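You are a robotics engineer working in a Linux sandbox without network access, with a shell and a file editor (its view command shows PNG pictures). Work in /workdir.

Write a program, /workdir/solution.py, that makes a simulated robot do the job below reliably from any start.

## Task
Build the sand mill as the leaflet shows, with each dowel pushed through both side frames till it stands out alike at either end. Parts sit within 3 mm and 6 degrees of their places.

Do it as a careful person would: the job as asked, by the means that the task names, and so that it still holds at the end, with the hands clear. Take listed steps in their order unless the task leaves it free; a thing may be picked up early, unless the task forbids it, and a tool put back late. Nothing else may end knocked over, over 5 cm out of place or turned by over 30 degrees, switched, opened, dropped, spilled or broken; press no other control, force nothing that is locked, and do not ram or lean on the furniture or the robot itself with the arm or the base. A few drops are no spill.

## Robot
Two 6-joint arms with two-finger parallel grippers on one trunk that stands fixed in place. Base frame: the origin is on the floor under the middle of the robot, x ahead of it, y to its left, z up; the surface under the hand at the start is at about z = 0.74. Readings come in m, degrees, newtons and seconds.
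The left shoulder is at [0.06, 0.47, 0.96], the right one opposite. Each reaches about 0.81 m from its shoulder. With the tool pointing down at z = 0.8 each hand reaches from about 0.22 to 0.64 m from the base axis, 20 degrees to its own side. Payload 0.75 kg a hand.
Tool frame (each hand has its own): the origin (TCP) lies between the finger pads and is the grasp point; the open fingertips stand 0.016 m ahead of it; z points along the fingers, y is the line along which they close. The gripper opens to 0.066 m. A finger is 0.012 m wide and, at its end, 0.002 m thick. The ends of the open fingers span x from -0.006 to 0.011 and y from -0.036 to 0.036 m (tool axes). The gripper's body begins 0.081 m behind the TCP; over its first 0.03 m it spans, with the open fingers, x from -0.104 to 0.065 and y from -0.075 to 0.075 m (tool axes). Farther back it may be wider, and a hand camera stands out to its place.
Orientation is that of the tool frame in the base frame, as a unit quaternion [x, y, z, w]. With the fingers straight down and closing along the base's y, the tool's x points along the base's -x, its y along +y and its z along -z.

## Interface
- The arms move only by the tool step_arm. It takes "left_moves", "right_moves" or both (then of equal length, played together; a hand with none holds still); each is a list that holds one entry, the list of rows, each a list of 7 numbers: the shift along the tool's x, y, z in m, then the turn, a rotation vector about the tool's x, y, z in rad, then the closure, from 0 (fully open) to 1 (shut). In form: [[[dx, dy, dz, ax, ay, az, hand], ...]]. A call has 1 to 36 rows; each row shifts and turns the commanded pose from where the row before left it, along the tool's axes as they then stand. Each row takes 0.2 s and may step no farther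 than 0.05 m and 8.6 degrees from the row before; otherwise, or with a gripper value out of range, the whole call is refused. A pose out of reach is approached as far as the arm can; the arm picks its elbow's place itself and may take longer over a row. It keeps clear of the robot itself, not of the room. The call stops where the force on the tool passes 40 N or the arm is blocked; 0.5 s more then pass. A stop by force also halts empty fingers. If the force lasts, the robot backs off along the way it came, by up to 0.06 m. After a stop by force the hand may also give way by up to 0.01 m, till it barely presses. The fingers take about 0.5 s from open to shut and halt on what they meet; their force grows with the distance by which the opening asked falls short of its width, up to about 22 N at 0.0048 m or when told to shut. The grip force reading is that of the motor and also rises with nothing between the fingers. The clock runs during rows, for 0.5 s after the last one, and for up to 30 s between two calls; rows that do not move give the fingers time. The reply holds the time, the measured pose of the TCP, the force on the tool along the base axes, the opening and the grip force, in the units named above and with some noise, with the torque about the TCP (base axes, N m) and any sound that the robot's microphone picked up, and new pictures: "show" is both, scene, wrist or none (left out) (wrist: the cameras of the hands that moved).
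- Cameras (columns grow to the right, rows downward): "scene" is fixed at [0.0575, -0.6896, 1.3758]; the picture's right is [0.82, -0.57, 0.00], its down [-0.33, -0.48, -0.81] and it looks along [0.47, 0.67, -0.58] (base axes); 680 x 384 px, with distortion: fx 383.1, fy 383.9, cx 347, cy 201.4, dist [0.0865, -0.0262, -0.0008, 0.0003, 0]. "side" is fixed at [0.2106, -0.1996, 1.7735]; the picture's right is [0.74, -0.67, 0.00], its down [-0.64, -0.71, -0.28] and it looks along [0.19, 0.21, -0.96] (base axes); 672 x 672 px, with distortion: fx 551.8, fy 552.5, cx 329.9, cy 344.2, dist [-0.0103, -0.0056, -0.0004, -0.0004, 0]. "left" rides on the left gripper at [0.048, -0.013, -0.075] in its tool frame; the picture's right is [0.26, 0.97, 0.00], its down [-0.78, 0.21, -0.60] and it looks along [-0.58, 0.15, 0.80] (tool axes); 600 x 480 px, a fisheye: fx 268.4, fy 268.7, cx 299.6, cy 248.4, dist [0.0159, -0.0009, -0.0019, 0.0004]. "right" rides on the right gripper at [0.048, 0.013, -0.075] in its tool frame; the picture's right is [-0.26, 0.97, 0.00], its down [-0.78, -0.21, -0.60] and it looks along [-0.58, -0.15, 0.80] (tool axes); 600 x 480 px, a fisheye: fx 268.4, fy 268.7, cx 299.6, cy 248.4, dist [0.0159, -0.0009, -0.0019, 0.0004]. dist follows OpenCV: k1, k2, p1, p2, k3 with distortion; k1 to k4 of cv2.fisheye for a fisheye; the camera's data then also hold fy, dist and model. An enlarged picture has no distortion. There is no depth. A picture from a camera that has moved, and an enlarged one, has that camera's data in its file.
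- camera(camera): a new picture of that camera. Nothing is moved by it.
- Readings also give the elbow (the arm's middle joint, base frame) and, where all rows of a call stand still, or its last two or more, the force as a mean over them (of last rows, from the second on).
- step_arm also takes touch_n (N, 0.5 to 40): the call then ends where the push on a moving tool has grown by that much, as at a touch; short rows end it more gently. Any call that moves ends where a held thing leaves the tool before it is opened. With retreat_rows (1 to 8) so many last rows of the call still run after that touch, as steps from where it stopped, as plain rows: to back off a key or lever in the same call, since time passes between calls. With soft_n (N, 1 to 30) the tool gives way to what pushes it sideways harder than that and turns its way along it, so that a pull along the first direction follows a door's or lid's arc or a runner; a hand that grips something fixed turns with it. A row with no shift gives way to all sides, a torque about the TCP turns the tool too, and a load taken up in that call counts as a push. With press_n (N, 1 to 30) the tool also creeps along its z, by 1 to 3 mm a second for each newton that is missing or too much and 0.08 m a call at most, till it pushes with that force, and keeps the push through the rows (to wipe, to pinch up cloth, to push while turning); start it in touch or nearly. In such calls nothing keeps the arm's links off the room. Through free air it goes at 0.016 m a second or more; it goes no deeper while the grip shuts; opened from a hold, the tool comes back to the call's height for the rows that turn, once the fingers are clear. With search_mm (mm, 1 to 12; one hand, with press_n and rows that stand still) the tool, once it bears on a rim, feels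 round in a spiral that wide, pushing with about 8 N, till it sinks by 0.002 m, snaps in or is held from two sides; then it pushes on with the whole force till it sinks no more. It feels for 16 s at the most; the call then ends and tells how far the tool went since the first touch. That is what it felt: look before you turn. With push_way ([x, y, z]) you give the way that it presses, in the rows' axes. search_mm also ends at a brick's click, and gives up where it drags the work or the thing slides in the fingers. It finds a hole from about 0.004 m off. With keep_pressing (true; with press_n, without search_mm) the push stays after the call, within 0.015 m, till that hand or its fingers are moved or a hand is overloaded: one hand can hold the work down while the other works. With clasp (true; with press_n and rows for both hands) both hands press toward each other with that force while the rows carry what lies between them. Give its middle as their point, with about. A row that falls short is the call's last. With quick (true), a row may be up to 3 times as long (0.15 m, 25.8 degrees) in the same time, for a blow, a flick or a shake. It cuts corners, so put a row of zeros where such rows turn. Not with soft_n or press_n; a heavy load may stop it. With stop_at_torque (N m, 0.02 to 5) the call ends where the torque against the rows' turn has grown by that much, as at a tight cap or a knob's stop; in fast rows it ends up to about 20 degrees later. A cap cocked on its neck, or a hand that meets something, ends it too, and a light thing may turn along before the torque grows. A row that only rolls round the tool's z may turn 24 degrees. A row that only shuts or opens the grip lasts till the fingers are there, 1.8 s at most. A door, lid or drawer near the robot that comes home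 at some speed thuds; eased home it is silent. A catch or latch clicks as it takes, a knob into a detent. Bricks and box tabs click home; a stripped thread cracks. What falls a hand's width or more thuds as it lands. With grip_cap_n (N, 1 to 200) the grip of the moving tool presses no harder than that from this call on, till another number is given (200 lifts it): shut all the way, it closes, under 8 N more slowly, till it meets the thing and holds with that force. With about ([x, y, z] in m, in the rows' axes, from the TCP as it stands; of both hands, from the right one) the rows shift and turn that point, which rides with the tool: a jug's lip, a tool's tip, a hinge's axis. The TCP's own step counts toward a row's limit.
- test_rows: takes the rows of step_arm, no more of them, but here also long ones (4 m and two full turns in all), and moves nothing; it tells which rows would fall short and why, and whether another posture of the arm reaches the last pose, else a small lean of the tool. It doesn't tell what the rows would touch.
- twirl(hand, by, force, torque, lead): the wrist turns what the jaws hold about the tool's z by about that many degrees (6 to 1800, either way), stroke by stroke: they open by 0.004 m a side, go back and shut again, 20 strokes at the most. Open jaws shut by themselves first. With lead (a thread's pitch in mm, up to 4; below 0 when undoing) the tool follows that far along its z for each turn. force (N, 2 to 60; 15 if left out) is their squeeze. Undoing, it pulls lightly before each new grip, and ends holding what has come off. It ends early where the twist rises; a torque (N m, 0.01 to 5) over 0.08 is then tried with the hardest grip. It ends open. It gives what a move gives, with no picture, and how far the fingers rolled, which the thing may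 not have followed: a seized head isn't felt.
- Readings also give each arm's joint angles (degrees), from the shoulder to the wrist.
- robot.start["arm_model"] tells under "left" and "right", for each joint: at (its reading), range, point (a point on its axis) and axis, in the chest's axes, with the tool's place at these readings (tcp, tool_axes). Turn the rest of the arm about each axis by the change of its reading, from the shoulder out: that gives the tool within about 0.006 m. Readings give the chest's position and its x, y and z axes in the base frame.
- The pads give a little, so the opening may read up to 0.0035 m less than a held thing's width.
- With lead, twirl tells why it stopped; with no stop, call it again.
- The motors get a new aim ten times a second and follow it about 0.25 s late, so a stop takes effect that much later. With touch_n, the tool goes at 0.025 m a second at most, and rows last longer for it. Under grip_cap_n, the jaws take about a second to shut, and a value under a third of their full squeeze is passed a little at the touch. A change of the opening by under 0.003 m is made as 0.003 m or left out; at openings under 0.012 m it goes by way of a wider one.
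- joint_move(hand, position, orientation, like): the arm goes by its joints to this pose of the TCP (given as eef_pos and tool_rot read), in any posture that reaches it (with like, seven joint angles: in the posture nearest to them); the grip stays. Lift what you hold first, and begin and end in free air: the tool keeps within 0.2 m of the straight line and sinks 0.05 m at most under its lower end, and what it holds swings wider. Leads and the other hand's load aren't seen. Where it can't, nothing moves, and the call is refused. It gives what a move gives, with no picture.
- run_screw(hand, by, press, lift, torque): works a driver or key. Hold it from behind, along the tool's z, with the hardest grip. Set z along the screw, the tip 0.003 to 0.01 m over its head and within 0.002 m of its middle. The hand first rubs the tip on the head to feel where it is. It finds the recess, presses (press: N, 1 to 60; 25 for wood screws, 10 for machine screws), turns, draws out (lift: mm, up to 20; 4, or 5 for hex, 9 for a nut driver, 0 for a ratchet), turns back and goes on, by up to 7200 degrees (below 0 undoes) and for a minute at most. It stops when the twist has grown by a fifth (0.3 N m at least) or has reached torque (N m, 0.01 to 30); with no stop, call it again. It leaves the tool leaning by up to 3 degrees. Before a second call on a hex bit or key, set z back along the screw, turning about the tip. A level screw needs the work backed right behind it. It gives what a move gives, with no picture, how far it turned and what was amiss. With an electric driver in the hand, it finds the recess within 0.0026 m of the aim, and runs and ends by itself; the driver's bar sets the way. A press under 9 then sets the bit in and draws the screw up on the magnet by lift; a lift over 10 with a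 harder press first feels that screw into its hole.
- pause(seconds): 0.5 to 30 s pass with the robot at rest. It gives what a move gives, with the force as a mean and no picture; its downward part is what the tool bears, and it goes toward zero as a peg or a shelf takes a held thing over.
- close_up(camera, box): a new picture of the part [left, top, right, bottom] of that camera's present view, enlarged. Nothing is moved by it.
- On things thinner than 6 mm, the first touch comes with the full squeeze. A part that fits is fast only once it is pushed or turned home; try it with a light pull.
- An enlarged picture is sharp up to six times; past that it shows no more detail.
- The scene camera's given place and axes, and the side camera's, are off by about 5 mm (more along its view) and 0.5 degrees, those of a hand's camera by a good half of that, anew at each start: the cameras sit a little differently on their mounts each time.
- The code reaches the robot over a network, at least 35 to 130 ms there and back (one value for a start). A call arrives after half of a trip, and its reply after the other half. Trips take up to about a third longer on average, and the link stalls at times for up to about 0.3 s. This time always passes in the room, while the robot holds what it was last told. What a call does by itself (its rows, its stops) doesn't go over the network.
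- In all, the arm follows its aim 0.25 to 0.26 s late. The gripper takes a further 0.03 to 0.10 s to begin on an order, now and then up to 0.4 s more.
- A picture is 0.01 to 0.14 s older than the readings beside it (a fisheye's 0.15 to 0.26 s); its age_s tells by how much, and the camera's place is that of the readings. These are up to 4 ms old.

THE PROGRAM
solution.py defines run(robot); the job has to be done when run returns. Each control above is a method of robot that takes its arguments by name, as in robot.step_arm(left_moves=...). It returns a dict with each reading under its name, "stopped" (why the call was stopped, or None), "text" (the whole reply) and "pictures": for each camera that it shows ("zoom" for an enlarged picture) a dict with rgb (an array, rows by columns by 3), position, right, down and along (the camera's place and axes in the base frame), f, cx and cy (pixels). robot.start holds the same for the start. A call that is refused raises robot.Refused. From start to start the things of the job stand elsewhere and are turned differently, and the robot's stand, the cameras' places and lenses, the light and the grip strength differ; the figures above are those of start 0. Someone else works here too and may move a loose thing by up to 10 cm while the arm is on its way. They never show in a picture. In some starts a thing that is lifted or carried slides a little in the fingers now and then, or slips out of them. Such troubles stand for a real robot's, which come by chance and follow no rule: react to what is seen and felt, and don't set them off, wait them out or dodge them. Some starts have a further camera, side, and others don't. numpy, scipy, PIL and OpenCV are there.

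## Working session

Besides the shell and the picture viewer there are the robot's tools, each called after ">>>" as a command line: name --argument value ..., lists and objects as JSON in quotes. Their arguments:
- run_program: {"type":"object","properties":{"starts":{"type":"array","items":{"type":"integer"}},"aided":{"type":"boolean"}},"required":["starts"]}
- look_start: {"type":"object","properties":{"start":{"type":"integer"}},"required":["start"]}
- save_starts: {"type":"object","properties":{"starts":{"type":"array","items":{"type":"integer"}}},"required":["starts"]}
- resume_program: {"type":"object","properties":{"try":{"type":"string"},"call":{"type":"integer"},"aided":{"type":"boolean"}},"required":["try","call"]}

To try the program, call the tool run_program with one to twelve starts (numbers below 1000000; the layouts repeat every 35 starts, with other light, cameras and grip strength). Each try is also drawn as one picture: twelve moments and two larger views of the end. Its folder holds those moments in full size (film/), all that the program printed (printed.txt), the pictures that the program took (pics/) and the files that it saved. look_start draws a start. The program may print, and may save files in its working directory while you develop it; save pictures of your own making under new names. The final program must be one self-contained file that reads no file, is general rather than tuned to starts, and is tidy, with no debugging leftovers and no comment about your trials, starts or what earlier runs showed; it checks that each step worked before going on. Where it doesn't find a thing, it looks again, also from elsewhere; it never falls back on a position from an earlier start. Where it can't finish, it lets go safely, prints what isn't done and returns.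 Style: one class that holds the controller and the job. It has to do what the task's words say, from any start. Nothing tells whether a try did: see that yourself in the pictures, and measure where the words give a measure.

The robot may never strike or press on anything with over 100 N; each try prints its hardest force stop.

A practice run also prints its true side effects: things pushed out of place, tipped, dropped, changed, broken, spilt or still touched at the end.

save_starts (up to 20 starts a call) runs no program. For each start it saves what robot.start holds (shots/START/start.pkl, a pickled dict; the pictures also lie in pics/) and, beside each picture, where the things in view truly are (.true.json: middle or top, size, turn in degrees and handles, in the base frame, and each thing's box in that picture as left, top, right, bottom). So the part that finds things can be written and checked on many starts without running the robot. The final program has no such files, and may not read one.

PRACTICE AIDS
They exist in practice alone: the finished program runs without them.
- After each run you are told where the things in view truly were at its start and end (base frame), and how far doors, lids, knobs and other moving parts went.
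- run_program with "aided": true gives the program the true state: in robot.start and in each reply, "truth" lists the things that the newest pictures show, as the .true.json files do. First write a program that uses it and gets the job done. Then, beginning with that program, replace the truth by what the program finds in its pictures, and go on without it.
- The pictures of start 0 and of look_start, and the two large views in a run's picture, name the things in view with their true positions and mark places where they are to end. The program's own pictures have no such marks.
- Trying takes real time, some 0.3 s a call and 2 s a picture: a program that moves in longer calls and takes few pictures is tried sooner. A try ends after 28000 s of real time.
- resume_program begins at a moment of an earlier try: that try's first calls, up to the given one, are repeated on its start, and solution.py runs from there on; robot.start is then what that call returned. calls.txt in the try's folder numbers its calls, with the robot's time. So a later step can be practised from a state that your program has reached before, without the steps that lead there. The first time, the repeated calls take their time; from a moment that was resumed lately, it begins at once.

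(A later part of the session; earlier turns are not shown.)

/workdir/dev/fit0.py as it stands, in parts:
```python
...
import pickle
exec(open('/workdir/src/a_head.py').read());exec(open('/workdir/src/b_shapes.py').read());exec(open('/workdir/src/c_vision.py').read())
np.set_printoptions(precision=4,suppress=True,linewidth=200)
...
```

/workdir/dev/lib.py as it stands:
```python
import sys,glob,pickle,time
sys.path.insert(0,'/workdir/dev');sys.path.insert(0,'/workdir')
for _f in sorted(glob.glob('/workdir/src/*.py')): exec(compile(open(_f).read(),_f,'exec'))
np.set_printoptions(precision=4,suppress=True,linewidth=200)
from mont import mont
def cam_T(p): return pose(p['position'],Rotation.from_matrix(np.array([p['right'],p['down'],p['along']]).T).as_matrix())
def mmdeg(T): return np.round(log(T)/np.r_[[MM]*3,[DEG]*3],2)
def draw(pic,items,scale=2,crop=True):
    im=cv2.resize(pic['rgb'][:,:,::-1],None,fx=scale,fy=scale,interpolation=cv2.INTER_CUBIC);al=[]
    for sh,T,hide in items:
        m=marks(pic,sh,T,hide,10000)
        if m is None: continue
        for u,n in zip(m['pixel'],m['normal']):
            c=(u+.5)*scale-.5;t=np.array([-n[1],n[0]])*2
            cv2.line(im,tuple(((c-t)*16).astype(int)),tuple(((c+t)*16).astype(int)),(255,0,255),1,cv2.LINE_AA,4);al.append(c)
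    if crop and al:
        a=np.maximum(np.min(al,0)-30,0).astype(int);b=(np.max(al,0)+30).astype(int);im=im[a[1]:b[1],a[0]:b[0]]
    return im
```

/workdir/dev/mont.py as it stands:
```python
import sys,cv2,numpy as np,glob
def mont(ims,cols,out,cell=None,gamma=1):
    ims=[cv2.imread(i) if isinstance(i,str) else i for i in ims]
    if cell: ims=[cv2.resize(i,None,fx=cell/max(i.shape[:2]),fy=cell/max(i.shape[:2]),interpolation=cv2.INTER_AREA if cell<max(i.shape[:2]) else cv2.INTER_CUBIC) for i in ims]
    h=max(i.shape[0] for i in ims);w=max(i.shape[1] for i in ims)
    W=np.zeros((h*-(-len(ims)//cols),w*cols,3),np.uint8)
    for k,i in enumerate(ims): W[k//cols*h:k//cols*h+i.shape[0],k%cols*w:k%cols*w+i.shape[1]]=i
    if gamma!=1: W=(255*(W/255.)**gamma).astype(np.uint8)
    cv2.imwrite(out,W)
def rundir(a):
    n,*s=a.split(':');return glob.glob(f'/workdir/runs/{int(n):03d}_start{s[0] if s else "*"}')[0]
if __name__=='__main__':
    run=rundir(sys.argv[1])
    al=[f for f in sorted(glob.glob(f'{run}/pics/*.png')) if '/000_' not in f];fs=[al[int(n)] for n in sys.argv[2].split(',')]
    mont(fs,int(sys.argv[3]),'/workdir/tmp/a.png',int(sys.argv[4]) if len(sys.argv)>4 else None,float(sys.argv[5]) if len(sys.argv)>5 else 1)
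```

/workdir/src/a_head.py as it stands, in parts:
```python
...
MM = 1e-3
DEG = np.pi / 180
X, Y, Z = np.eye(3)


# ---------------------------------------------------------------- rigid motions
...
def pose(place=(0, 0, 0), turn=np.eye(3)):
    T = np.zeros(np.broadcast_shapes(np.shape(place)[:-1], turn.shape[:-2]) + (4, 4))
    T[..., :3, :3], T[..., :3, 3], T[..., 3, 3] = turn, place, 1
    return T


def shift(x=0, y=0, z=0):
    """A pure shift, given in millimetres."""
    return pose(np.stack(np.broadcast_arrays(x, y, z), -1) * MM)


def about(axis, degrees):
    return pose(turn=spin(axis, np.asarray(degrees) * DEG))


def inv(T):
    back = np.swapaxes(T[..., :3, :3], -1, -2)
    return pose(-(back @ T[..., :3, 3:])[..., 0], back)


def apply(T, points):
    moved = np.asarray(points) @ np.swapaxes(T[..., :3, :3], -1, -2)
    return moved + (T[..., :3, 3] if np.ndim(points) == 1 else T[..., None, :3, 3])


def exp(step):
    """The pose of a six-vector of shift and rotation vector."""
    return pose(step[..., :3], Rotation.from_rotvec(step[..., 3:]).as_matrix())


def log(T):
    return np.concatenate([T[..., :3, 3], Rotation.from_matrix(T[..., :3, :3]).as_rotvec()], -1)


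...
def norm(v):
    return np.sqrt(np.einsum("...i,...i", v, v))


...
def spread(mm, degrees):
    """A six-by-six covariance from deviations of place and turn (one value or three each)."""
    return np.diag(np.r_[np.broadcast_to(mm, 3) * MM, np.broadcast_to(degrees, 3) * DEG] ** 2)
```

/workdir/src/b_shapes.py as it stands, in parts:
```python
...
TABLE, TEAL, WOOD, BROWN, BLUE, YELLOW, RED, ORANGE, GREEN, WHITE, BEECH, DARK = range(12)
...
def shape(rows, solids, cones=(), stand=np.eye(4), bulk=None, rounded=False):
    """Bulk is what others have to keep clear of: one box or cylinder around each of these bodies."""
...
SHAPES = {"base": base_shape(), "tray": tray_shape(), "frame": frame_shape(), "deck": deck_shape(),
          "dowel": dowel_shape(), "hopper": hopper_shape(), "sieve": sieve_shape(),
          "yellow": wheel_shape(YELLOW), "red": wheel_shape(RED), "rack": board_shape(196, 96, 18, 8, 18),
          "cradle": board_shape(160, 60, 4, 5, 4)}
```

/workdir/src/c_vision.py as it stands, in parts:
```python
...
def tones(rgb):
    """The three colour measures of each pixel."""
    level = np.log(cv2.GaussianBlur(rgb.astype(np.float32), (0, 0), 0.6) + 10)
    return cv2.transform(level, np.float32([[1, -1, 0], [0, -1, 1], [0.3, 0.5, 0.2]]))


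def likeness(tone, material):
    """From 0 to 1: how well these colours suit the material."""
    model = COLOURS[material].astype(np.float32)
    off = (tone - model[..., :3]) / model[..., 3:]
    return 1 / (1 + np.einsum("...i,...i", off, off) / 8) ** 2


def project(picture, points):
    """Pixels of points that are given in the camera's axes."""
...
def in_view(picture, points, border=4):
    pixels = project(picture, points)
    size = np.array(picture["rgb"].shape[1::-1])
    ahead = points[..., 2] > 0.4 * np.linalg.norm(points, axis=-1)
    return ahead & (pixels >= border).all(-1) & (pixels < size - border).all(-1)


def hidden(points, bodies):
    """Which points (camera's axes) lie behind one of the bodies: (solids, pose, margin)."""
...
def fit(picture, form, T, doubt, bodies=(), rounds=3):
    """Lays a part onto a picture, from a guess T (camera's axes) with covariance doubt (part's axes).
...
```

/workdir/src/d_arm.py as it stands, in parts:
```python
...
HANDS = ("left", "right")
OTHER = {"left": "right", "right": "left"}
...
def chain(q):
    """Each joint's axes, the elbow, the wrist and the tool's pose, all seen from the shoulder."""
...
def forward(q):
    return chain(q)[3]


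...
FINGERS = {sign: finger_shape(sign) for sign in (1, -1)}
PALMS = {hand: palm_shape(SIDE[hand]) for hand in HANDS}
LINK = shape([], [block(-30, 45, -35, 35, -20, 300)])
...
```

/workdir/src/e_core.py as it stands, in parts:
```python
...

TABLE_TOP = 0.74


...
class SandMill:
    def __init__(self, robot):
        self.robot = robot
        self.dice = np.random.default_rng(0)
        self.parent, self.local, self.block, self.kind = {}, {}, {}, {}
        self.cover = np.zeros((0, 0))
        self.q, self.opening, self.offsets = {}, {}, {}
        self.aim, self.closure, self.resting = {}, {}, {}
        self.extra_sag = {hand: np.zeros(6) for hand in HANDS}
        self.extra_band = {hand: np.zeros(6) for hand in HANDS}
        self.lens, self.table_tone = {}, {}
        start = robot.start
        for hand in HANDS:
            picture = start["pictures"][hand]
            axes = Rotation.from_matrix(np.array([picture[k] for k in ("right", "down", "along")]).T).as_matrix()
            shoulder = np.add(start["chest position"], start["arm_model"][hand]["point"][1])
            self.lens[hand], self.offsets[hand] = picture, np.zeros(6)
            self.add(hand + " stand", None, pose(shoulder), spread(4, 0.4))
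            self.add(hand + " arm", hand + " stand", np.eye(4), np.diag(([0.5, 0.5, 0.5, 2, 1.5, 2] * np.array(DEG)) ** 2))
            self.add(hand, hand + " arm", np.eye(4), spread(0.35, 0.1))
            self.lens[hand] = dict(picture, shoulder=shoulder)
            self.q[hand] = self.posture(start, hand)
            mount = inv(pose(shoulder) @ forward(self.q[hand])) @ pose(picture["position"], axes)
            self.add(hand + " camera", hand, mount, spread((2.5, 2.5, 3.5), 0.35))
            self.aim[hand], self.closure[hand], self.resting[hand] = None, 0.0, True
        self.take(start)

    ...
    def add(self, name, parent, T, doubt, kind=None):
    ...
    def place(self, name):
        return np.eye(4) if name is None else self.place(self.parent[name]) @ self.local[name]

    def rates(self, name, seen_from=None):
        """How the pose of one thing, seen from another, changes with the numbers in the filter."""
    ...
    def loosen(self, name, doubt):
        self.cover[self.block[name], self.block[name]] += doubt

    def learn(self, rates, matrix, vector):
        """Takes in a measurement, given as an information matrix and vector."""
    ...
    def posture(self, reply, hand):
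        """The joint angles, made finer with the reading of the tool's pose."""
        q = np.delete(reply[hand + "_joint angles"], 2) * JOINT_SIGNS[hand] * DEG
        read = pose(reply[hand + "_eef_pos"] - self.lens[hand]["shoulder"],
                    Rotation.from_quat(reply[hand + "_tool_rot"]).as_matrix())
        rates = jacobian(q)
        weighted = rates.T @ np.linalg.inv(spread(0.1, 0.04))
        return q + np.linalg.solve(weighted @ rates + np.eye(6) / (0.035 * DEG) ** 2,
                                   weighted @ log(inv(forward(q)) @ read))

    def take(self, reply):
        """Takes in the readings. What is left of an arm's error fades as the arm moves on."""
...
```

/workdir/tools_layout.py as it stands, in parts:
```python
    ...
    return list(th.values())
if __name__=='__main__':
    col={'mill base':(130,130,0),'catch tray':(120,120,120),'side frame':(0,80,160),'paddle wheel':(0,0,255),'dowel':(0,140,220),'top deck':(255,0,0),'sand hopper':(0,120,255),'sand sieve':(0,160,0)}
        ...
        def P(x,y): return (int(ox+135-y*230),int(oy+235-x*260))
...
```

View /workdir/tmp/a.png

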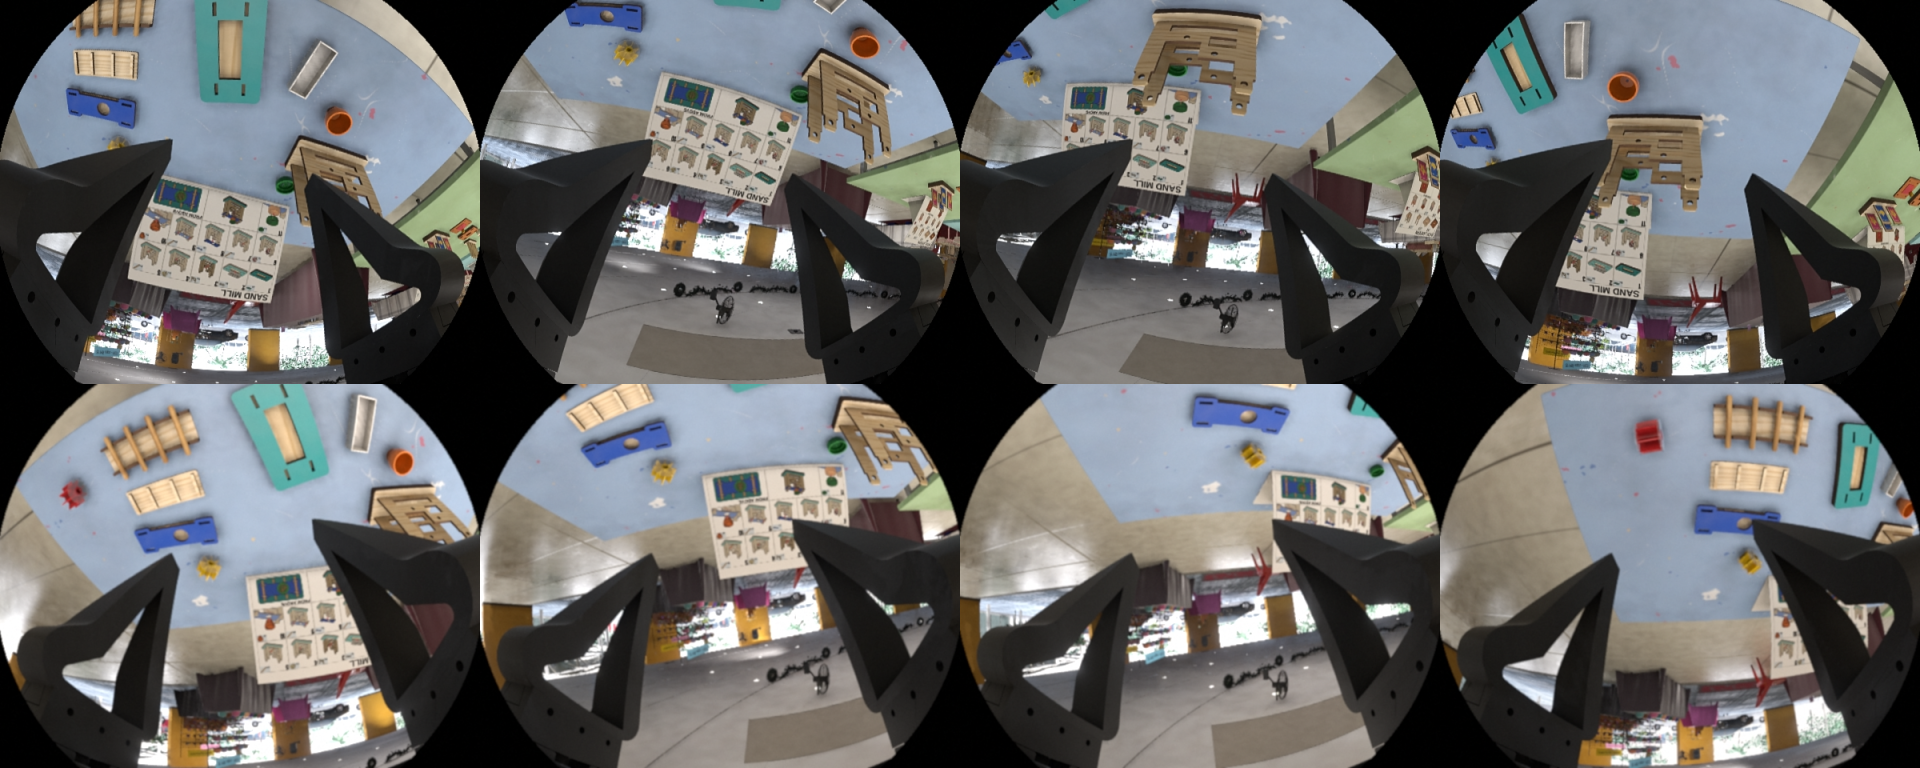

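```bash
cd /workdir
python3 - <<'E'
import re
s=open('src/e_core.py').read()
s=s.replace('''            self.lens[hand], self.offsets[hand] = picture, np.zeros(6)
''','''            self.shoulder[hand], self.offsets[hand] = shoulder, np.zeros(6)
''').replace('''            self.lens[hand] = dict(picture, shoulder=shoulder)
''','').replace('self.lens[hand]["shoulder"]','self.shoulder[hand]').replace('self.lens, self.table_tone = {}, {}','self.shoulder, self.table_tone = {}, {}')
open('src/e_core.py','w').write(s)
E
cat > src/f_sight.py <<'E'

    # ------------------------------------------------------------ looking

    def arm_shapes(self, hand, q=None):
        """The fingers, the palm and the links of an arm, each with its pose."""
        q = self.q[hand] if q is None else q
        tool, stand = self.tool(hand, q), self.place(hand + " stand")
        turns, elbow = chain(q + self.offsets[hand])[:2]
        return [*((FINGERS[s], tool @ shift(y=s * self.opening[hand] / 2)) for s in (1, -1)), (PALMS[hand], tool),
                (LINK, stand @ pose(elbow, turns[2])), (LINK, stand @ pose(turn=turns[1]))]

    def screens(self, hand, camera, but=()):
        """All that may hide something from a hand's camera at that pose."""
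        back, own = inv(camera), self.local[hand + " camera"]
        bodies = [(FINGERS[s]["solids"], inv(own) @ shift(y=s * self.opening[hand] / 2), 2 * MM) for s in (1, -1)]
        bodies += [(form["solids"], back @ T, 2 * MM) for form, T in self.arm_shapes(OTHER[hand])]
        return bodies + [(SHAPES[kind]["solids"], back @ self.place(name), 0.3 * MM)
                         for name, kind in self.kind.items() if name not in but]

    def develop(self, hand, picture):
        tone = tones(picture["rgb"])
        if hand not in self.table_tone:
            self.table_tone[hand] = table_tone(picture, tone, self.place(hand + " camera"))
        return dict(picture, hand=hand, tone=tone - self.table_tone[hand])

    def match(self, picture, name):
        """Measures a part in a picture just taken. True if it is there, False if not, None if out of sight."""
        camera = picture["hand"] + " camera"
        guess, doubt = inv(self.place(camera)) @ self.place(name), self.doubt(name, camera) + MODEL_ERROR
        screens = self.screens(picture["hand"], self.place(camera), but=[name])
        found = fit(picture, SHAPES[self.kind[name]], guess, doubt, screens)
        self.last_fit = found
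        if found is None or found["count"] < 20:
            return None
        step = log(inv(guess) @ found["pose"])
        found["surprise"] = step @ np.linalg.solve(doubt, step)
        if found["share"] < 0.35 or found["surprise"] > 25:
            return False
        blur = np.linalg.inv(np.eye(6) + found["matrix"] @ MODEL_ERROR)
        self.learn(self.rates(name, camera), blur @ found["matrix"], blur @ (found["vector"] + found["matrix"] @ step))
        return True
E
cat >> src/c_vision.py <<'E'


def table_tone(picture, tone, camera):
    """The commonest colour among the pixels that look onto the table, the dark gripper aside."""
    grid = np.stack(np.meshgrid(np.linspace(0.27, 0.65, 60), np.linspace(-0.5, 0.5, 120), TABLE_TOP), -1).reshape(-1, 3)
    points = apply(inv(camera), grid)
    column, row = project(picture, points[in_view(picture, points)]).T.astype(int)
    samples = tone[row, column]
    samples = samples[samples[:, 2] > np.percentile(samples[:, 2], 90) - 0.6]
    some = samples[::max(1, len(samples) // 200)]
    close = norm((samples - some[:, None]) / [0.04, 0.04, 0.15]) < 1
    return samples[close[close.sum(1).argmax()]].mean(0)
E
python3 - <<'E'
s=open('/workdir/src/e_core.py').read()
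s=s.replace('TABLE_TOP = 0.74\n','MODEL_ERROR = spread(0.15, 0.12)\n')
open('/workdir/src/e_core.py','w').write(s)
s=open('/workdir/src/a_head.py').read()
s=s.replace('X, Y, Z = np.eye(3)\n','X, Y, Z = np.eye(3)\nTABLE_TOP = 0.74\n')
open('/workdir/src/a_head.py','w').write(s)
E
cat > dev/truth.py <<'E'
TRUE_KINDS={'mill base':('base',9),'catch tray':('tray',-13.5),'side frame':('frame',-78),'paddle wheel':('red',0),'dowel':('dowel',0),'top deck':('deck',-3),
 'sand hopper':('hopper',-22),'sand sieve':('sieve',-10.5),'frame rack':('rack',-9),'wheel cradle':('cradle',-5),'dowel rest':('rest',-8),'deck rest':('prop',-6)}
def true_parts(things):
    out=[];seen=set()
    for t in things:
        key=(t['name'],tuple(t['centre']))
        if key in seen or t['name'] not in TRUE_KINDS: continue
        seen.add(key);kind,dz=TRUE_KINDS[t['name']]
        if kind not in SHAPES: continue
        T=pose(t['centre'])@about(2,t['yaw'])@shift(z=dz)
        if kind in('tray','hopper','sieve','rack','cradle','rest','prop') and abs(T[2,3]-.74)<.002: T[2,3]=.74
        out.append((kind,T))
    return out
E
cat >> dev/lib.py <<'E'
exec(open('/workdir/dev/truth.py').read())
from tools_layout import things as layout_things
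class FakeRobot:
    def __init__(s,start): s.start=start
def set_q(m,q,opening):
    for h in HANDS:
        block=m.block[h];keep=np.exp(-np.abs(q[h]-m.q[h]).sum()/0.8)
        m.cover[block]*=keep;m.cover[:,block]*=keep
        m.loosen(h,(1-keep**2)*spread(.35,.1)+spread(.05,.015));m.local[h]=exp(keep*log(m.local[h]))
        m.local[h+' arm']=forward(q[h]+m.offsets[h]);m.q[h]=q[h];m.opening[h]=opening[h]
E
cat > tmp/s1.py <<'E'
exec(open('/workdir/dev/lib.py').read())
def load(s,verbose=False):
    L=pickle.load(open(f'/workdir/runs/015_start{s}/log.pkl','rb'))
    m=SandMill(FakeRobot(L['start']))
    for k,(kind,T) in enumerate(true_parts(layout_things(s))):
        m.add(f'{kind}{k}',None,T,spread((.4,.4,.3),(.1,.1,.4)) if kind!='red' else spread(.5,(.3,15,.5)),kind)
    pics=[]
    for p in L['pics']:
        set_q(m,p['q'],p['opening']);P=m.develop(p['hand'],p);h=p['hand']
        out=[]
        for name in sorted(m.kind,key=lambda n:['base','deck','frame','tray'].index(m.kind[n]) if m.kind[n] in['base','deck','frame','tray'] else 9):
            if m.kind[name] in('red','yellow'):
                pt=apply(inv(m.place(h+' camera')),m.place(name)[:3,3])
                if in_view(P,pt) and not hidden(pt[None],m.screens(h,m.place(h+' camera'),[name]))[0]:
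                    u=project(P,pt).astype(int);t=P['tone'][u[1]-3:u[1]+4,u[0]-3:u[0]+4]
                    m.kind[name]='red' if likeness(t,RED).mean()>likeness(t,YELLOW).mean() else 'yellow'
            r=m.match(P,name);f=m.last_fit
            if r is not None: out.append(f"{name}{'' if r else '!'} {f['share']:.2f}/{f['count']}/{f['surprise']:.0f}")
        if verbose: print(h,np.round(table_tone(p,tones(p['rgb']),m.place(h+' camera')),2),*out,sep='  ')
        pics.append((p,P))
    return m,pics
if __name__=='__main__':
    for s in sys.argv[1:]:
        m,pics=load(int(s),True);print({h:np.round(m.offsets[h]/DEG,1) for h in HANDS})
E
time python3 tmp/s1.py 0 4
```

```text
Traceback (most recent call last):
  File "/workdir/tmp/s1.py", line 1, in <module>
    exec(open('/workdir/dev/lib.py').read())
    ~~~~^^^^^^^^^^^^^^^^^^^^^^^^^^^^^^^^^^^^
  File "<string>", line 3, in <module>
  File "/workdir/src/f_sight.py", line 4
    def arm_shapes(self, hand, q=None):
IndentationError: unexpected indent

real	0m0.721s
user	0m0.665s
sys	0m0.092s
```

```bash
cd /workdir && python3 - <<'E'
s=open('dev/lib.py').read()
s=s.replace("for _f in sorted(glob.glob('/workdir/src/*.py')): exec(compile(open(_f).read(),_f,'exec'))",
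"open('/workdir/tmp/all.py','w').write(''.join(open(_f).read() for _f in sorted(glob.glob('/workdir/src/*.py'))))\nexec(compile(open('/workdir/tmp/all.py').read(),'/workdir/tmp/all.py','exec'))")
open('dev/lib.py','w').write(s)
E
time python3 tmp/s1.py 0 4
```

```text
left  [-0.1   0.11  5.1 ]  base0 0.89/243/3  deck10 0.94/253/2  frame2 0.84/40/1  frame3 0.90/234/3  tray1 0.45/118/3  hopper11 0.74/65/0  sieve12 0.90/52/1  rack13 0.96/104/0  cradle14 0.87/78/2
left  [-0.1   0.11  5.1 ]  base0 0.88/24/2  deck10 0.88/245/0  frame2 0.86/300/0  frame3 0.90/451/1  red4 0.68/87/1  hopper11 0.81/70/0  sieve12 0.90/47/1  rack13 0.96/115/1
left  [-0.1   0.11  5.08]  base0 0.81/45/0  deck10 0.76/131/0  frame2 0.81/270/3  frame3 0.85/414/1  red4 0.71/87/3  sieve12 0.80/21/1  rack13 0.90/88/2
left  [-0.1   0.11  5.07]  base0 0.86/292/2  deck10 0.92/79/0  frame2 0.80/273/0  frame3 0.80/334/0  tray1 0.79/127/3  hopper11 0.79/68/2  sieve12 0.79/21/2  rack13 0.87/88/0  cradle14 0.67/65/0
right  [-0.07  0.09  5.26]  base0 0.86/249/5  deck10 0.88/252/1  frame2 0.55/24/4  frame3 0.83/305/8  tray1 0.42/118/4  red4 0.63/84/1  red5 0.74/86/3  dowel6 0.65/105/8  hopper11 0.70/71/0  rack13 0.93/90/3  cradle14 0.76/78/0
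right  [-0.07  0.1   5.23]  deck10 0.85/260/1  frame2 0.77/289/0  frame3 0.65/460/2  red4 0.68/92/1  red5! 0.00/30/0  sieve12 0.75/69/4  rack13 0.79/105/1  cradle14 0.78/64/1
right  [-0.07  0.09  5.28]  base0 0.46/87/2  deck10 0.91/252/1  frame2 0.78/94/6  frame3 0.45/146/1  red4 0.61/87/5  sieve12 0.91/69/11  rack13 0.59/74/5
right  [-0.07  0.09  5.15]  base0 0.82/294/0  deck10 0.90/129/0  tray1! 0.34/99/6  red4 0.76/62/1  red5 0.55/94/10  dowel8 0.60/65/10  dowel9 0.52/105/2  hopper11 0.69/77/2  cradle14 0.76/78/1
{'left': array([-0.6, -0.2,  0.1,  3.2, -0.7, -1.9]), 'right': array([-0.2,  0.2,  0. , -2.2, -0.9, -2.5])}
left  [-0.11  0.12  5.11]  base0 0.88/114/4  deck10 0.90/244/2  frame2 0.79/306/1  frame3 0.82/451/3  tray1 0.58/118/12  red4 0.64/96/8  hopper11 0.81/68/4  sieve12 0.48/78/3  cradle13 0.79/78/11
left  [-0.11  0.12  5.13]  base0 0.91/296/3  deck10 0.60/160/2  frame2 0.79/334/4  frame3 0.84/482/1  red5 0.71/86/18
left  [-0.11  0.12  5.11]  base0 0.93/279/1  deck10! 0.29/32/1  frame2 0.84/370/15  frame3 0.85/292/1  red5 0.55/89/3
left  [-0.11  0.12  5.1 ]  base0 0.89/32/0  deck10 0.88/41/1  frame2 0.76/280/2  frame3 0.81/372/2  tray1 0.76/118/20  red4 0.48/89/17  hopper11 0.90/79/2  sieve12 0.64/59/0  cradle13! 0.34/32/0
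right  [-0.13  0.13  5.17]  base0 0.94/297/3  deck10 0.93/214/1  frame2 0.87/247/2  frame3 0.83/433/1  tray1 0.92/25/21  red4 0.67/97/3  red5 0.66/70/6  hopper11 0.85/65/1  sieve12 0.71/52/3  cradle13 0.86/78/9
right  [-0.14  0.13  5.16]  base0 0.95/297/2  deck10 0.95/254/0  frame2 0.45/153/1  frame3 0.58/129/1  red5 0.65/96/5  cradle13 0.85/78/2
right  [-0.14  0.13  5.24]  base0 0.93/288/1  deck10 0.96/252/1  frame2! 0.23/120/27  tray1! 0.03/27/0  red5 0.63/84/14  cradle13 0.84/31/1
right  [-0.14  0.13  5.16]  deck10 0.96/252/0  frame3 0.65/78/1  tray1 0.48/153/5  red4 0.62/96/6  red5 0.58/84/9  dowel6 0.54/101/1  dowel7 0.66/105/2  dowel8 0.81/105/1  dowel9 0.77/105/2  hopper11! 0.00/27/0  sieve12 0.75/66/3  cradle13 0.84/78/1
{'left': array([-0.6, -0.5,  0.3,  3.4,  1.7, -0.8]), 'right': array([ 0.3,  0.3, -0.6, -1.3,  1.4, -2. ])}
real	0m3.936s
user	0m4.001s
sys	0m0.228s
```

```bash
cd /workdir && python3 - <<'E'
import pickle
L=pickle.load(open('/workdir/runs/008_start1/log.pkl','rb'))
print(type(L),len(L))
for k,x in enumerate(L):
    print(k,{a:(b if isinstance(b,(str,int,float)) else type(b).__name__) for a,b in x.items() if a not in('position','right','down','along','cx','cy','fy','dist','rgb','age_s')} if isinstance(x,dict) else [b if isinstance(b,str) else type(b).__name__ for b in x])
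E
ls runs/008_start1/pics/*.png | wc -l; cat dev/fit0.py
```

```text
<class 'list'> 51
0 {'f': 268.4, 'model': 'fisheye', 'cam': 'left', 'tag': 'frame', 'read': 'dict', 'cmd': 'dict'}
1 {'f': 451.2, 'cam': 'left', 'tag': 'frame', 'read': 'dict', 'cmd': 'dict'}
2 {'f': 1399.0, 'cam': 'left', 'tag': 'frame', 'read': 'dict', 'cmd': 'dict'}
3 {'f': 1172.5, 'cam': 'left', 'tag': 'frame', 'read': 'dict', 'cmd': 'dict'}
4 {'f': 799.9, 'cam': 'left', 'tag': 'frame', 'read': 'dict', 'cmd': 'dict'}
5 {'f': 736.0, 'cam': 'left', 'tag': 'frame', 'read': 'dict', 'cmd': 'dict'}
6 {'f': 1128.2, 'cam': 'left', 'tag': 'frame', 'read': 'dict', 'cmd': 'dict'}
7 {'f': 268.4, 'model': 'fisheye', 'cam': 'left', 'tag': 'frame', 'read': 'dict', 'cmd': 'dict'}
8 {'f': 452.0, 'cam': 'left', 'tag': 'frame', 'read': 'dict', 'cmd': 'dict'}
9 {'f': 268.4, 'model': 'fisheye', 'cam': 'left', 'tag': 'frame', 'read': 'dict', 'cmd': 'dict'}
10 {'f': 453.0, 'cam': 'left', 'tag': 'frame', 'read': 'dict', 'cmd': 'dict'}
11 {'f': 268.4, 'model': 'fisheye', 'cam': 'left', 'tag': 'hopper', 'read': 'dict', 'cmd': 'dict'}
12 {'f': 1120.1, 'cam': 'left', 'tag': 'hopper', 'read': 'dict', 'cmd': 'dict'}
13 {'f': 268.4, 'model': 'fisheye', 'cam': 'left', 'tag': 'hopper', 'read': 'dict', 'cmd': 'dict'}
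14 {'f': 1134.3, 'cam': 'left', 'tag': 'hopper', 'read': 'dict', 'cmd': 'dict'}
15 {'f': 268.4, 'model': 'fisheye', 'cam': 'left', 'tag': 'sieve', 'read': 'dict', 'cmd': 'dict'}
16 {'f': 1153.1, 'cam': 'left', 'tag': 'sieve', 'read': 'dict', 'cmd': 'dict'}
17 {'f': 268.4, 'model': 'fisheye', 'cam': 'left', 'tag': 'sieve', 'read': 'dict', 'cmd': 'dict'}
18 {'f': 1097.6, 'cam': 'left', 'tag': 'sieve', 'read': 'dict', 'cmd': 'dict'}
19 {'f': 268.4, 'model': 'fisheye', 'cam': 'left', 'tag': 'tray', 'read': 'dict', 'cmd': 'dict'}
20 {'f': 640.5, 'cam': 'left', 'tag': 'tray', 'read': 'dict', 'cmd': 'dict'}
21 {'f': 268.4, 'model': 'fisheye', 'cam': 'left', 'tag': 'tray', 'read': 'dict', 'cmd': 'dict'}
22 {'f': 627.1, 'cam': 'left', 'tag': 'tray', 'read': 'dict', 'cmd': 'dict'}
23 {'f': 268.4, 'model': 'fisheye', 'cam': 'left', 'tag': 'base', 'read': 'dict', 'cmd': 'dict'}
24 {'f': 451.2, 'cam': 'left', 'tag': 'base', 'read': 'dict', 'cmd': 'dict'}
25 {'f': 268.4, 'model': 'fisheye', 'cam': 'right', 'tag': 'yellow', 'read': 'dict', 'cmd': 'dict'}
26 {'f': 1145.8, 'cam': 'right', 'tag': 'yellow', 'read': 'dict', 'cmd': 'dict'}
27 {'f': 268.4, 'model': 'fisheye', 'cam': 'right', 'tag': 'red', 'read': 'dict', 'cmd': 'dict'}
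28 {'f': 1156.3, 'cam': 'right', 'tag': 'red', 'read': 'dict', 'cmd': 'dict'}
29 {'f': 268.4, 'model': 'fisheye', 'cam': 'right', 'tag': 'red', 'read': 'dict', 'cmd': 'dict'}
30 {'f': 1132.3, 'cam': 'right', 'tag': 'red', 'read': 'dict', 'cmd': 'dict'}
31 {'f': 268.4, 'model': 'fisheye', 'cam': 'right', 'tag': 'dowels', 'read': 'dict', 'cmd': 'dict'}
32 {'f': 451.3, 'cam': 'right', 'tag': 'dowels', 'read': 'dict', 'cmd': 'dict'}
33 {'f': 1452.4, 'cam': 'right', 'tag': 'dowels', 'read': 'dict', 'cmd': 'dict'}
34 {'f': 268.4, 'model': 'fisheye', 'cam': 'right', 'tag': 'dowels', 'read': 'dict', 'cmd': 'dict'}
35 {'f': 451.3, 'cam': 'right', 'tag': 'dowels', 'read': 'dict', 'cmd': 'dict'}
36 {'f': 1419.5, 'cam': 'right', 'tag': 'dowels', 'read': 'dict', 'cmd': 'dict'}
37 {'f': 268.4, 'model': 'fisheye', 'cam': 'right', 'tag': 'deck', 'read': 'dict', 'cmd': 'dict'}
38 {'f': 453.1, 'cam': 'right', 'tag': 'deck', 'read': 'dict', 'cmd': 'dict'}
39 {'f': 268.4, 'model': 'fisheye', 'cam': 'right', 'tag': 'deck', 'read': 'dict', 'cmd': 'dict'}
40 {'f': 454.8, 'cam': 'right', 'tag': 'deck', 'read': 'dict', 'cmd': 'dict'}
41 {'f': 268.4, 'model': 'fisheye', 'cam': 'right', 'tag': 'cradle', 'read': 'dict', 'cmd': 'dict'}
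42 {'f': 452.2, 'cam': 'right', 'tag': 'cradle', 'read': 'dict', 'cmd': 'dict'}
43 {'f': 139.9, 'cam': 'right', 'tag': '', 'read': 'dict', 'cmd': 'dict'}
44 {'f': 534.0, 'cam': 'right', 'tag': '', 'read': 'dict', 'cmd': 'dict'}
45 {'f': 4475.6, 'cam': 'side', 'tag': 'side', 'read': 'dict', 'cmd': 'dict'}
46 {'f': 1446.0, 'cam': 'scene', 'tag': 'scene', 'read': 'dict', 'cmd': 'dict'}
47 {'f': 3954.3, 'cam': 'side', 'tag': 'side', 'read': 'dict', 'cmd': 'dict'}
48 {'f': 1279.3, 'cam': 'scene', 'tag': 'scene', 'read': 'dict', 'cmd': 'dict'}
49 {'f': 4623.4, 'cam': 'side', 'tag': 'side', 'read': 'dict', 'cmd': 'dict'}
50 {'f': 1501.5, 'cam': 'scene', 'tag': 'scene', 'read': 'dict', 'cmd': 'dict'}
55
import sys;sys.path.insert(0,'/workdir/dev')
import pickle
exec(open('/workdir/src/a_head.py').read());exec(open('/workdir/src/b_shapes.py').read());exec(open('/workdir/src/c_vision.py').read())
np.set_printoptions(precision=4,suppress=True,linewidth=200)
def cam_T(p): return pose(p['position'],Rotation.from_matrix(np.array([p['right'],p['down'],p['along']]).T).as_matrix())
def draw(pic,items,scale=2,crop=True):
    im=cv2.resize(pic['rgb'][:,:,::-1],None,fx=scale,fy=scale,interpolation=cv2.INTER_CUBIC);al=[]
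    for sh,T,hide in items:
        m=marks(pic,sh,T,hide,10000)
        if m is None: continue
        for u,n in zip(m['pixel'],m['normal']):
            c=(u+.5)*scale-.5;t=np.array([-n[1],n[0]])*2
            cv2.line(im,tuple(((c-t)*16).astype(int)),tuple(((c+t)*16).astype(int)),(255,0,255),1,cv2.LINE_AA,4);al.append(c)
    if crop and al:
        a=np.maximum(np.min(al,0)-30,0).astype(int);b=(np.max(al,0)+30).astype(int);im=im[a[1]:b[1],a[0]:b[0]]
    return im
```

```bash
cd /workdir && cat > tmp/s2.py <<'E'
exec(open('/workdir/dev/lib.py').read())
L=pickle.load(open('/workdir/runs/008_start1/log.pkl','rb'))
parts=true_parts(layout_things(1))
ims=[];FITS={}
for k,kind in((12,'hopper'),(14,'hopper'),(16,'sieve'),(18,'sieve'),(20,'tray'),(22,'tray'),(26,'yellow'),(30,'red'),(32,'dowel'),(35,'dowel'),(40,'deck'),(42,'cradle')):
    p=L[k];tone=tones(p['rgb']);raw=L[k-1]
    p['tone']=tone-table_tone(raw,tones(raw['rgb']),cam_T(raw))
    C=cam_T(p);c=[inv(C)@T for kk,T in parts if kk==kind or (kk=='red' and kind=='yellow')]
    T=min(c,key=lambda T:np.linalg.norm(project(p,T[:3,3])-300))
    best=None
    for sp in([0,15,30] if kind in('red','yellow') else [0]):
        f=fit(p,SHAPES[kind],T@about(1,sp),spread(8,3 if kind not in('red','yellow') else (3,8,3)),rounds=4)
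        if f and(best is None or f['share']>best['share']): best=f
    f=best;print(k,kind,round(f['share'],2),mmdeg(inv(T)@f['pose']));FITS[k]=(kind,f['pose'])
    ims.append(draw(p,[(SHAPES[kind],f['pose'],[])],1,False))
mont(ims,4,'/workdir/tmp/a.png',480)
pickle.dump(FITS,open('/workdir/tmp/fits.pkl','wb'))
E
python3 tmp/s2.py
```

```text
12 hopper 0.36 [ 1.   -5.01 -5.89  4.79 -7.11 -0.03]
14 hopper 0.65 [-10.59  -6.42  -9.91  -2.7    1.6    0.  ]
16 sieve 0.27 [  4.59  -2.39 -10.46   0.71   0.17  -0.  ]
18 sieve 0.46 [-8.76  6.85  6.08 -0.71  2.35 -0.  ]
20 tray 0.86 [ -2.19 -12.31  -0.73  -2.28  -1.36  -2.57]
22 tray 0.78 [-3.3  19.8  -6.17  4.3  -0.37 -3.63]
26 yellow 0.55 [ 2.12 -0.9   6.86 -1.28 -0.06 -2.45]
30 red 0.48 [-1.15 -1.82 -0.14  1.48 44.45 -1.47]
32 dowel 0.72 [ 0.61  4.87  0.18  0.71  0.   -1.61]
35 dowel 0.56 [-36.39  -3.65 -36.21  -3.    -0.     1.06]
40 deck 0.49 [-2.36 -6.62  0.41 -0.94  0.95  0.06]
42 cradle 0.9 [ 2.29  2.56  1.39  0.6  -1.51 -1.7 ]
```

View /workdir/tmp/a.png

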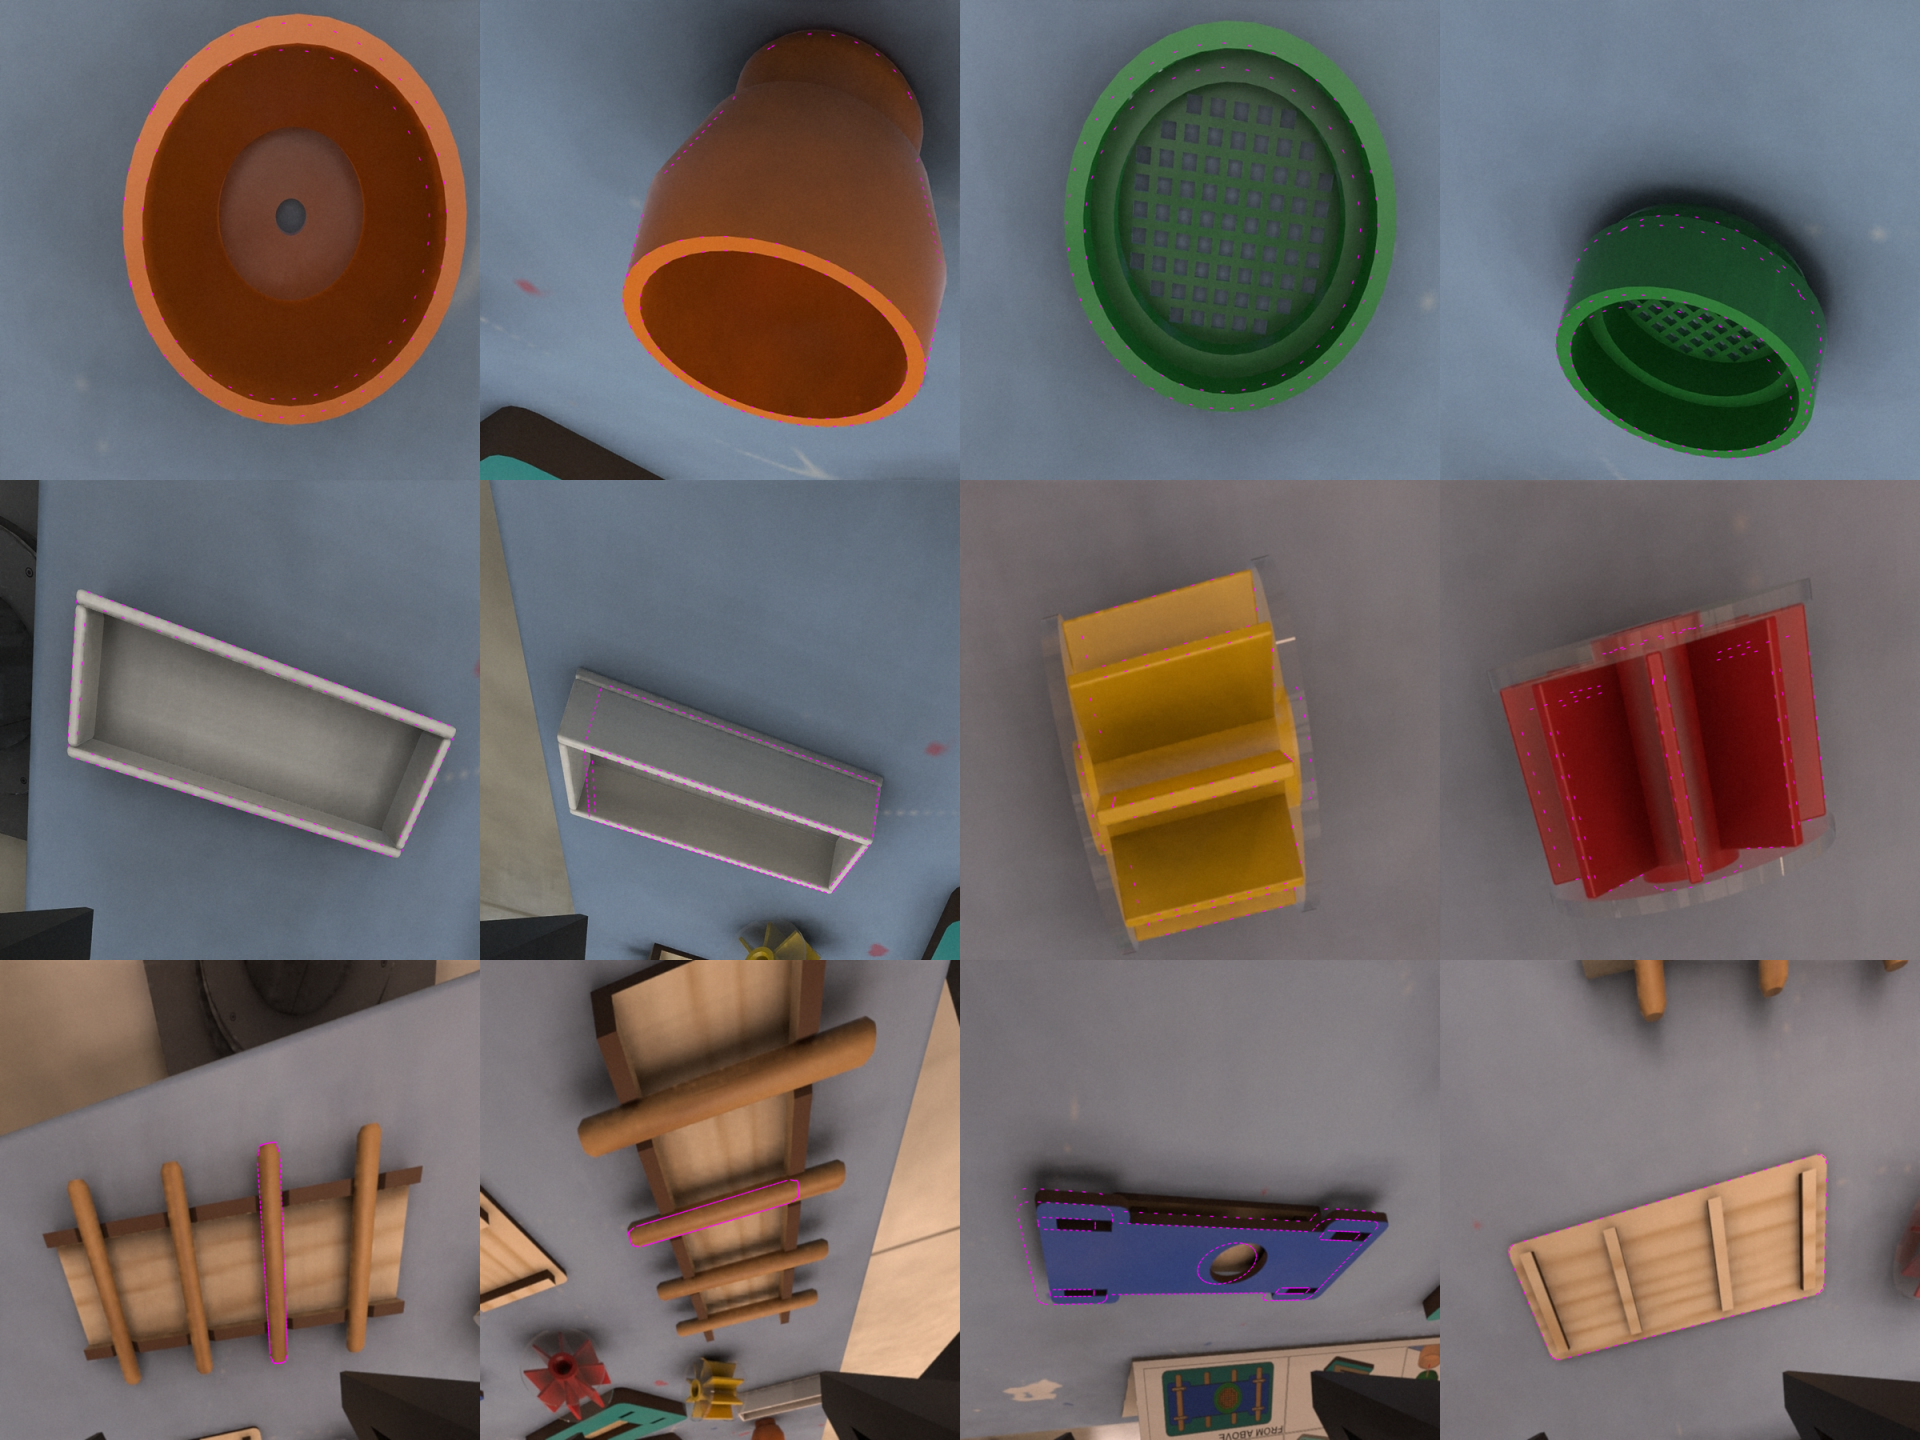

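```bash
cd /workdir && cat > tmp/s3.py <<'E'
exec(open('/workdir/dev/lib.py').read())
L=pickle.load(open('/workdir/runs/008_start1/log.pkl','rb'))[:43]
def run8(verbose=False):
    m=SandMill(FakeRobot(pickle.load(open('/workdir/shots/1/start.pkl','rb'))))
    for k,(kind,T) in enumerate(true_parts(layout_things(1))):
        if kind=='red' and T[0,3]<.4: kind='yellow'
        m.add(f'{kind}{k}',None,T,spread((.4,.4,.3),(.1,.1,.4)) if kind not in('red','yellow') else spread(.5,(.3,15,.5)),kind)
    order=sorted(m.kind,key=lambda n:['base','deck','frame','cradle'].index(m.kind[n]) if m.kind[n] in['base','deck','frame','cradle'] else 9)
    R={}
    for rnd in range(2):
      for k in [23,24,37,38]+list(range(43)):
        p=L[k]
        if rnd==0 and 'model' not in p: continue
        h=p['cam'];m.take(p['read']);P=m.develop(h,p);out=[]
        for name in order:
            r=m.match(P,name);f=m.last_fit
            if r is not None: out.append(f"{name}{'' if r else '!'} {f['share']:.2f}/{f['count']}/{f['surprise']:.0f}")
            if r is not None and rnd: R[k,name]=(P,f)
        if verbose and rnd and 'model' not in p: print(k,p['tag'],*out,sep='  ')
        if rnd: R[k]=m.place(h+' camera')
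    return m,R
if __name__=='__main__':
    m,R=run8(True)
    ims=[]
    for k,kind in((12,'hopper'),(14,'hopper'),(16,'sieve'),(18,'sieve'),(20,'tray'),(22,'tray'),(26,'yellow'),(30,'red')):
        ims.append(draw(L[k],[(SHAPES[kind],v[1]['pose'],[]) for key,v in R.items() if isinstance(key,tuple) and key[0]==k and m.kind[key[1]]==kind],1,False))
    mont(ims,4,'/workdir/tmp/a.png',480)
    pickle.dump(({k:v for k,v in R.items() if not isinstance(k,tuple)},{n:m.place(n) for n in m.kind}),open('/workdir/tmp/cams8.pkl','wb'))
E
python3 tmp/s3.py
```

```text
24  base  base0 0.93/296/3  deck10 0.94/105/8  red5 0.55/60/9
38  deck  deck10 0.79/279/3
1  frame  base0! 0.85/117/48  frame2 0.84/206/13  frame3! 0.77/489/41
2  frame  frame2 0.72/51/6  frame3! 0.73/71/33
3  frame  frame2 0.90/65/25  frame3! 0.87/75/34
4  frame  frame2 0.98/30/19  frame3 0.65/148/20
5  frame  base0 0.92/130/17  frame2 0.69/53/9  frame3! 0.71/181/29
6  frame  frame2 0.67/143/4  frame3 0.60/178/16
8  frame  base0 0.96/137/6  deck10 0.87/125/3  frame2 0.87/252/5  frame3 0.78/479/5
10  frame  base0 0.93/120/2  frame2 0.89/483/4  frame3 0.87/469/2
12  hopper  hopper11 0.91/81/7
14  hopper  hopper11 0.67/126/4
16  sieve  sieve12 0.91/81/5
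18  sieve  sieve12 0.77/126/11
20  tray  tray1 0.86/154/6
22  tray  tray1 0.82/208/4  yellow4 0.61/51/9
24  base  base0 0.93/296/3  deck10 0.94/104/7  red5 0.55/57/7
26  yellow  yellow4 0.37/104/20
28  red  base0! 0.81/57/42  red5! 0.37/190/77
30  red  red5! 0.44/132/30
32  dowels  dowel6 0.70/111/16  dowel7 0.74/110/7  dowel8 0.75/111/1  dowel9 0.77/110/0
33  dowels  dowel7 0.69/66/3  dowel8 0.65/67/0
35  dowels  base0 0.79/155/4  cradle13 0.90/32/1  tray1 0.66/101/1  yellow4 0.38/140/21  red5 0.54/192/9  dowel6 0.66/110/1  dowel7 0.62/110/1  dowel8 0.62/111/1  dowel9 0.56/110/1  hopper11 0.69/31/0
36  dowels  dowel6 0.67/55/1  dowel7 0.62/84/3  dowel8 0.65/69/1
38  deck  deck10 0.79/279/3
40  deck  deck10 0.85/281/4
42  cradle  cradle13 0.89/78/1  dowel9 0.55/25/1
```

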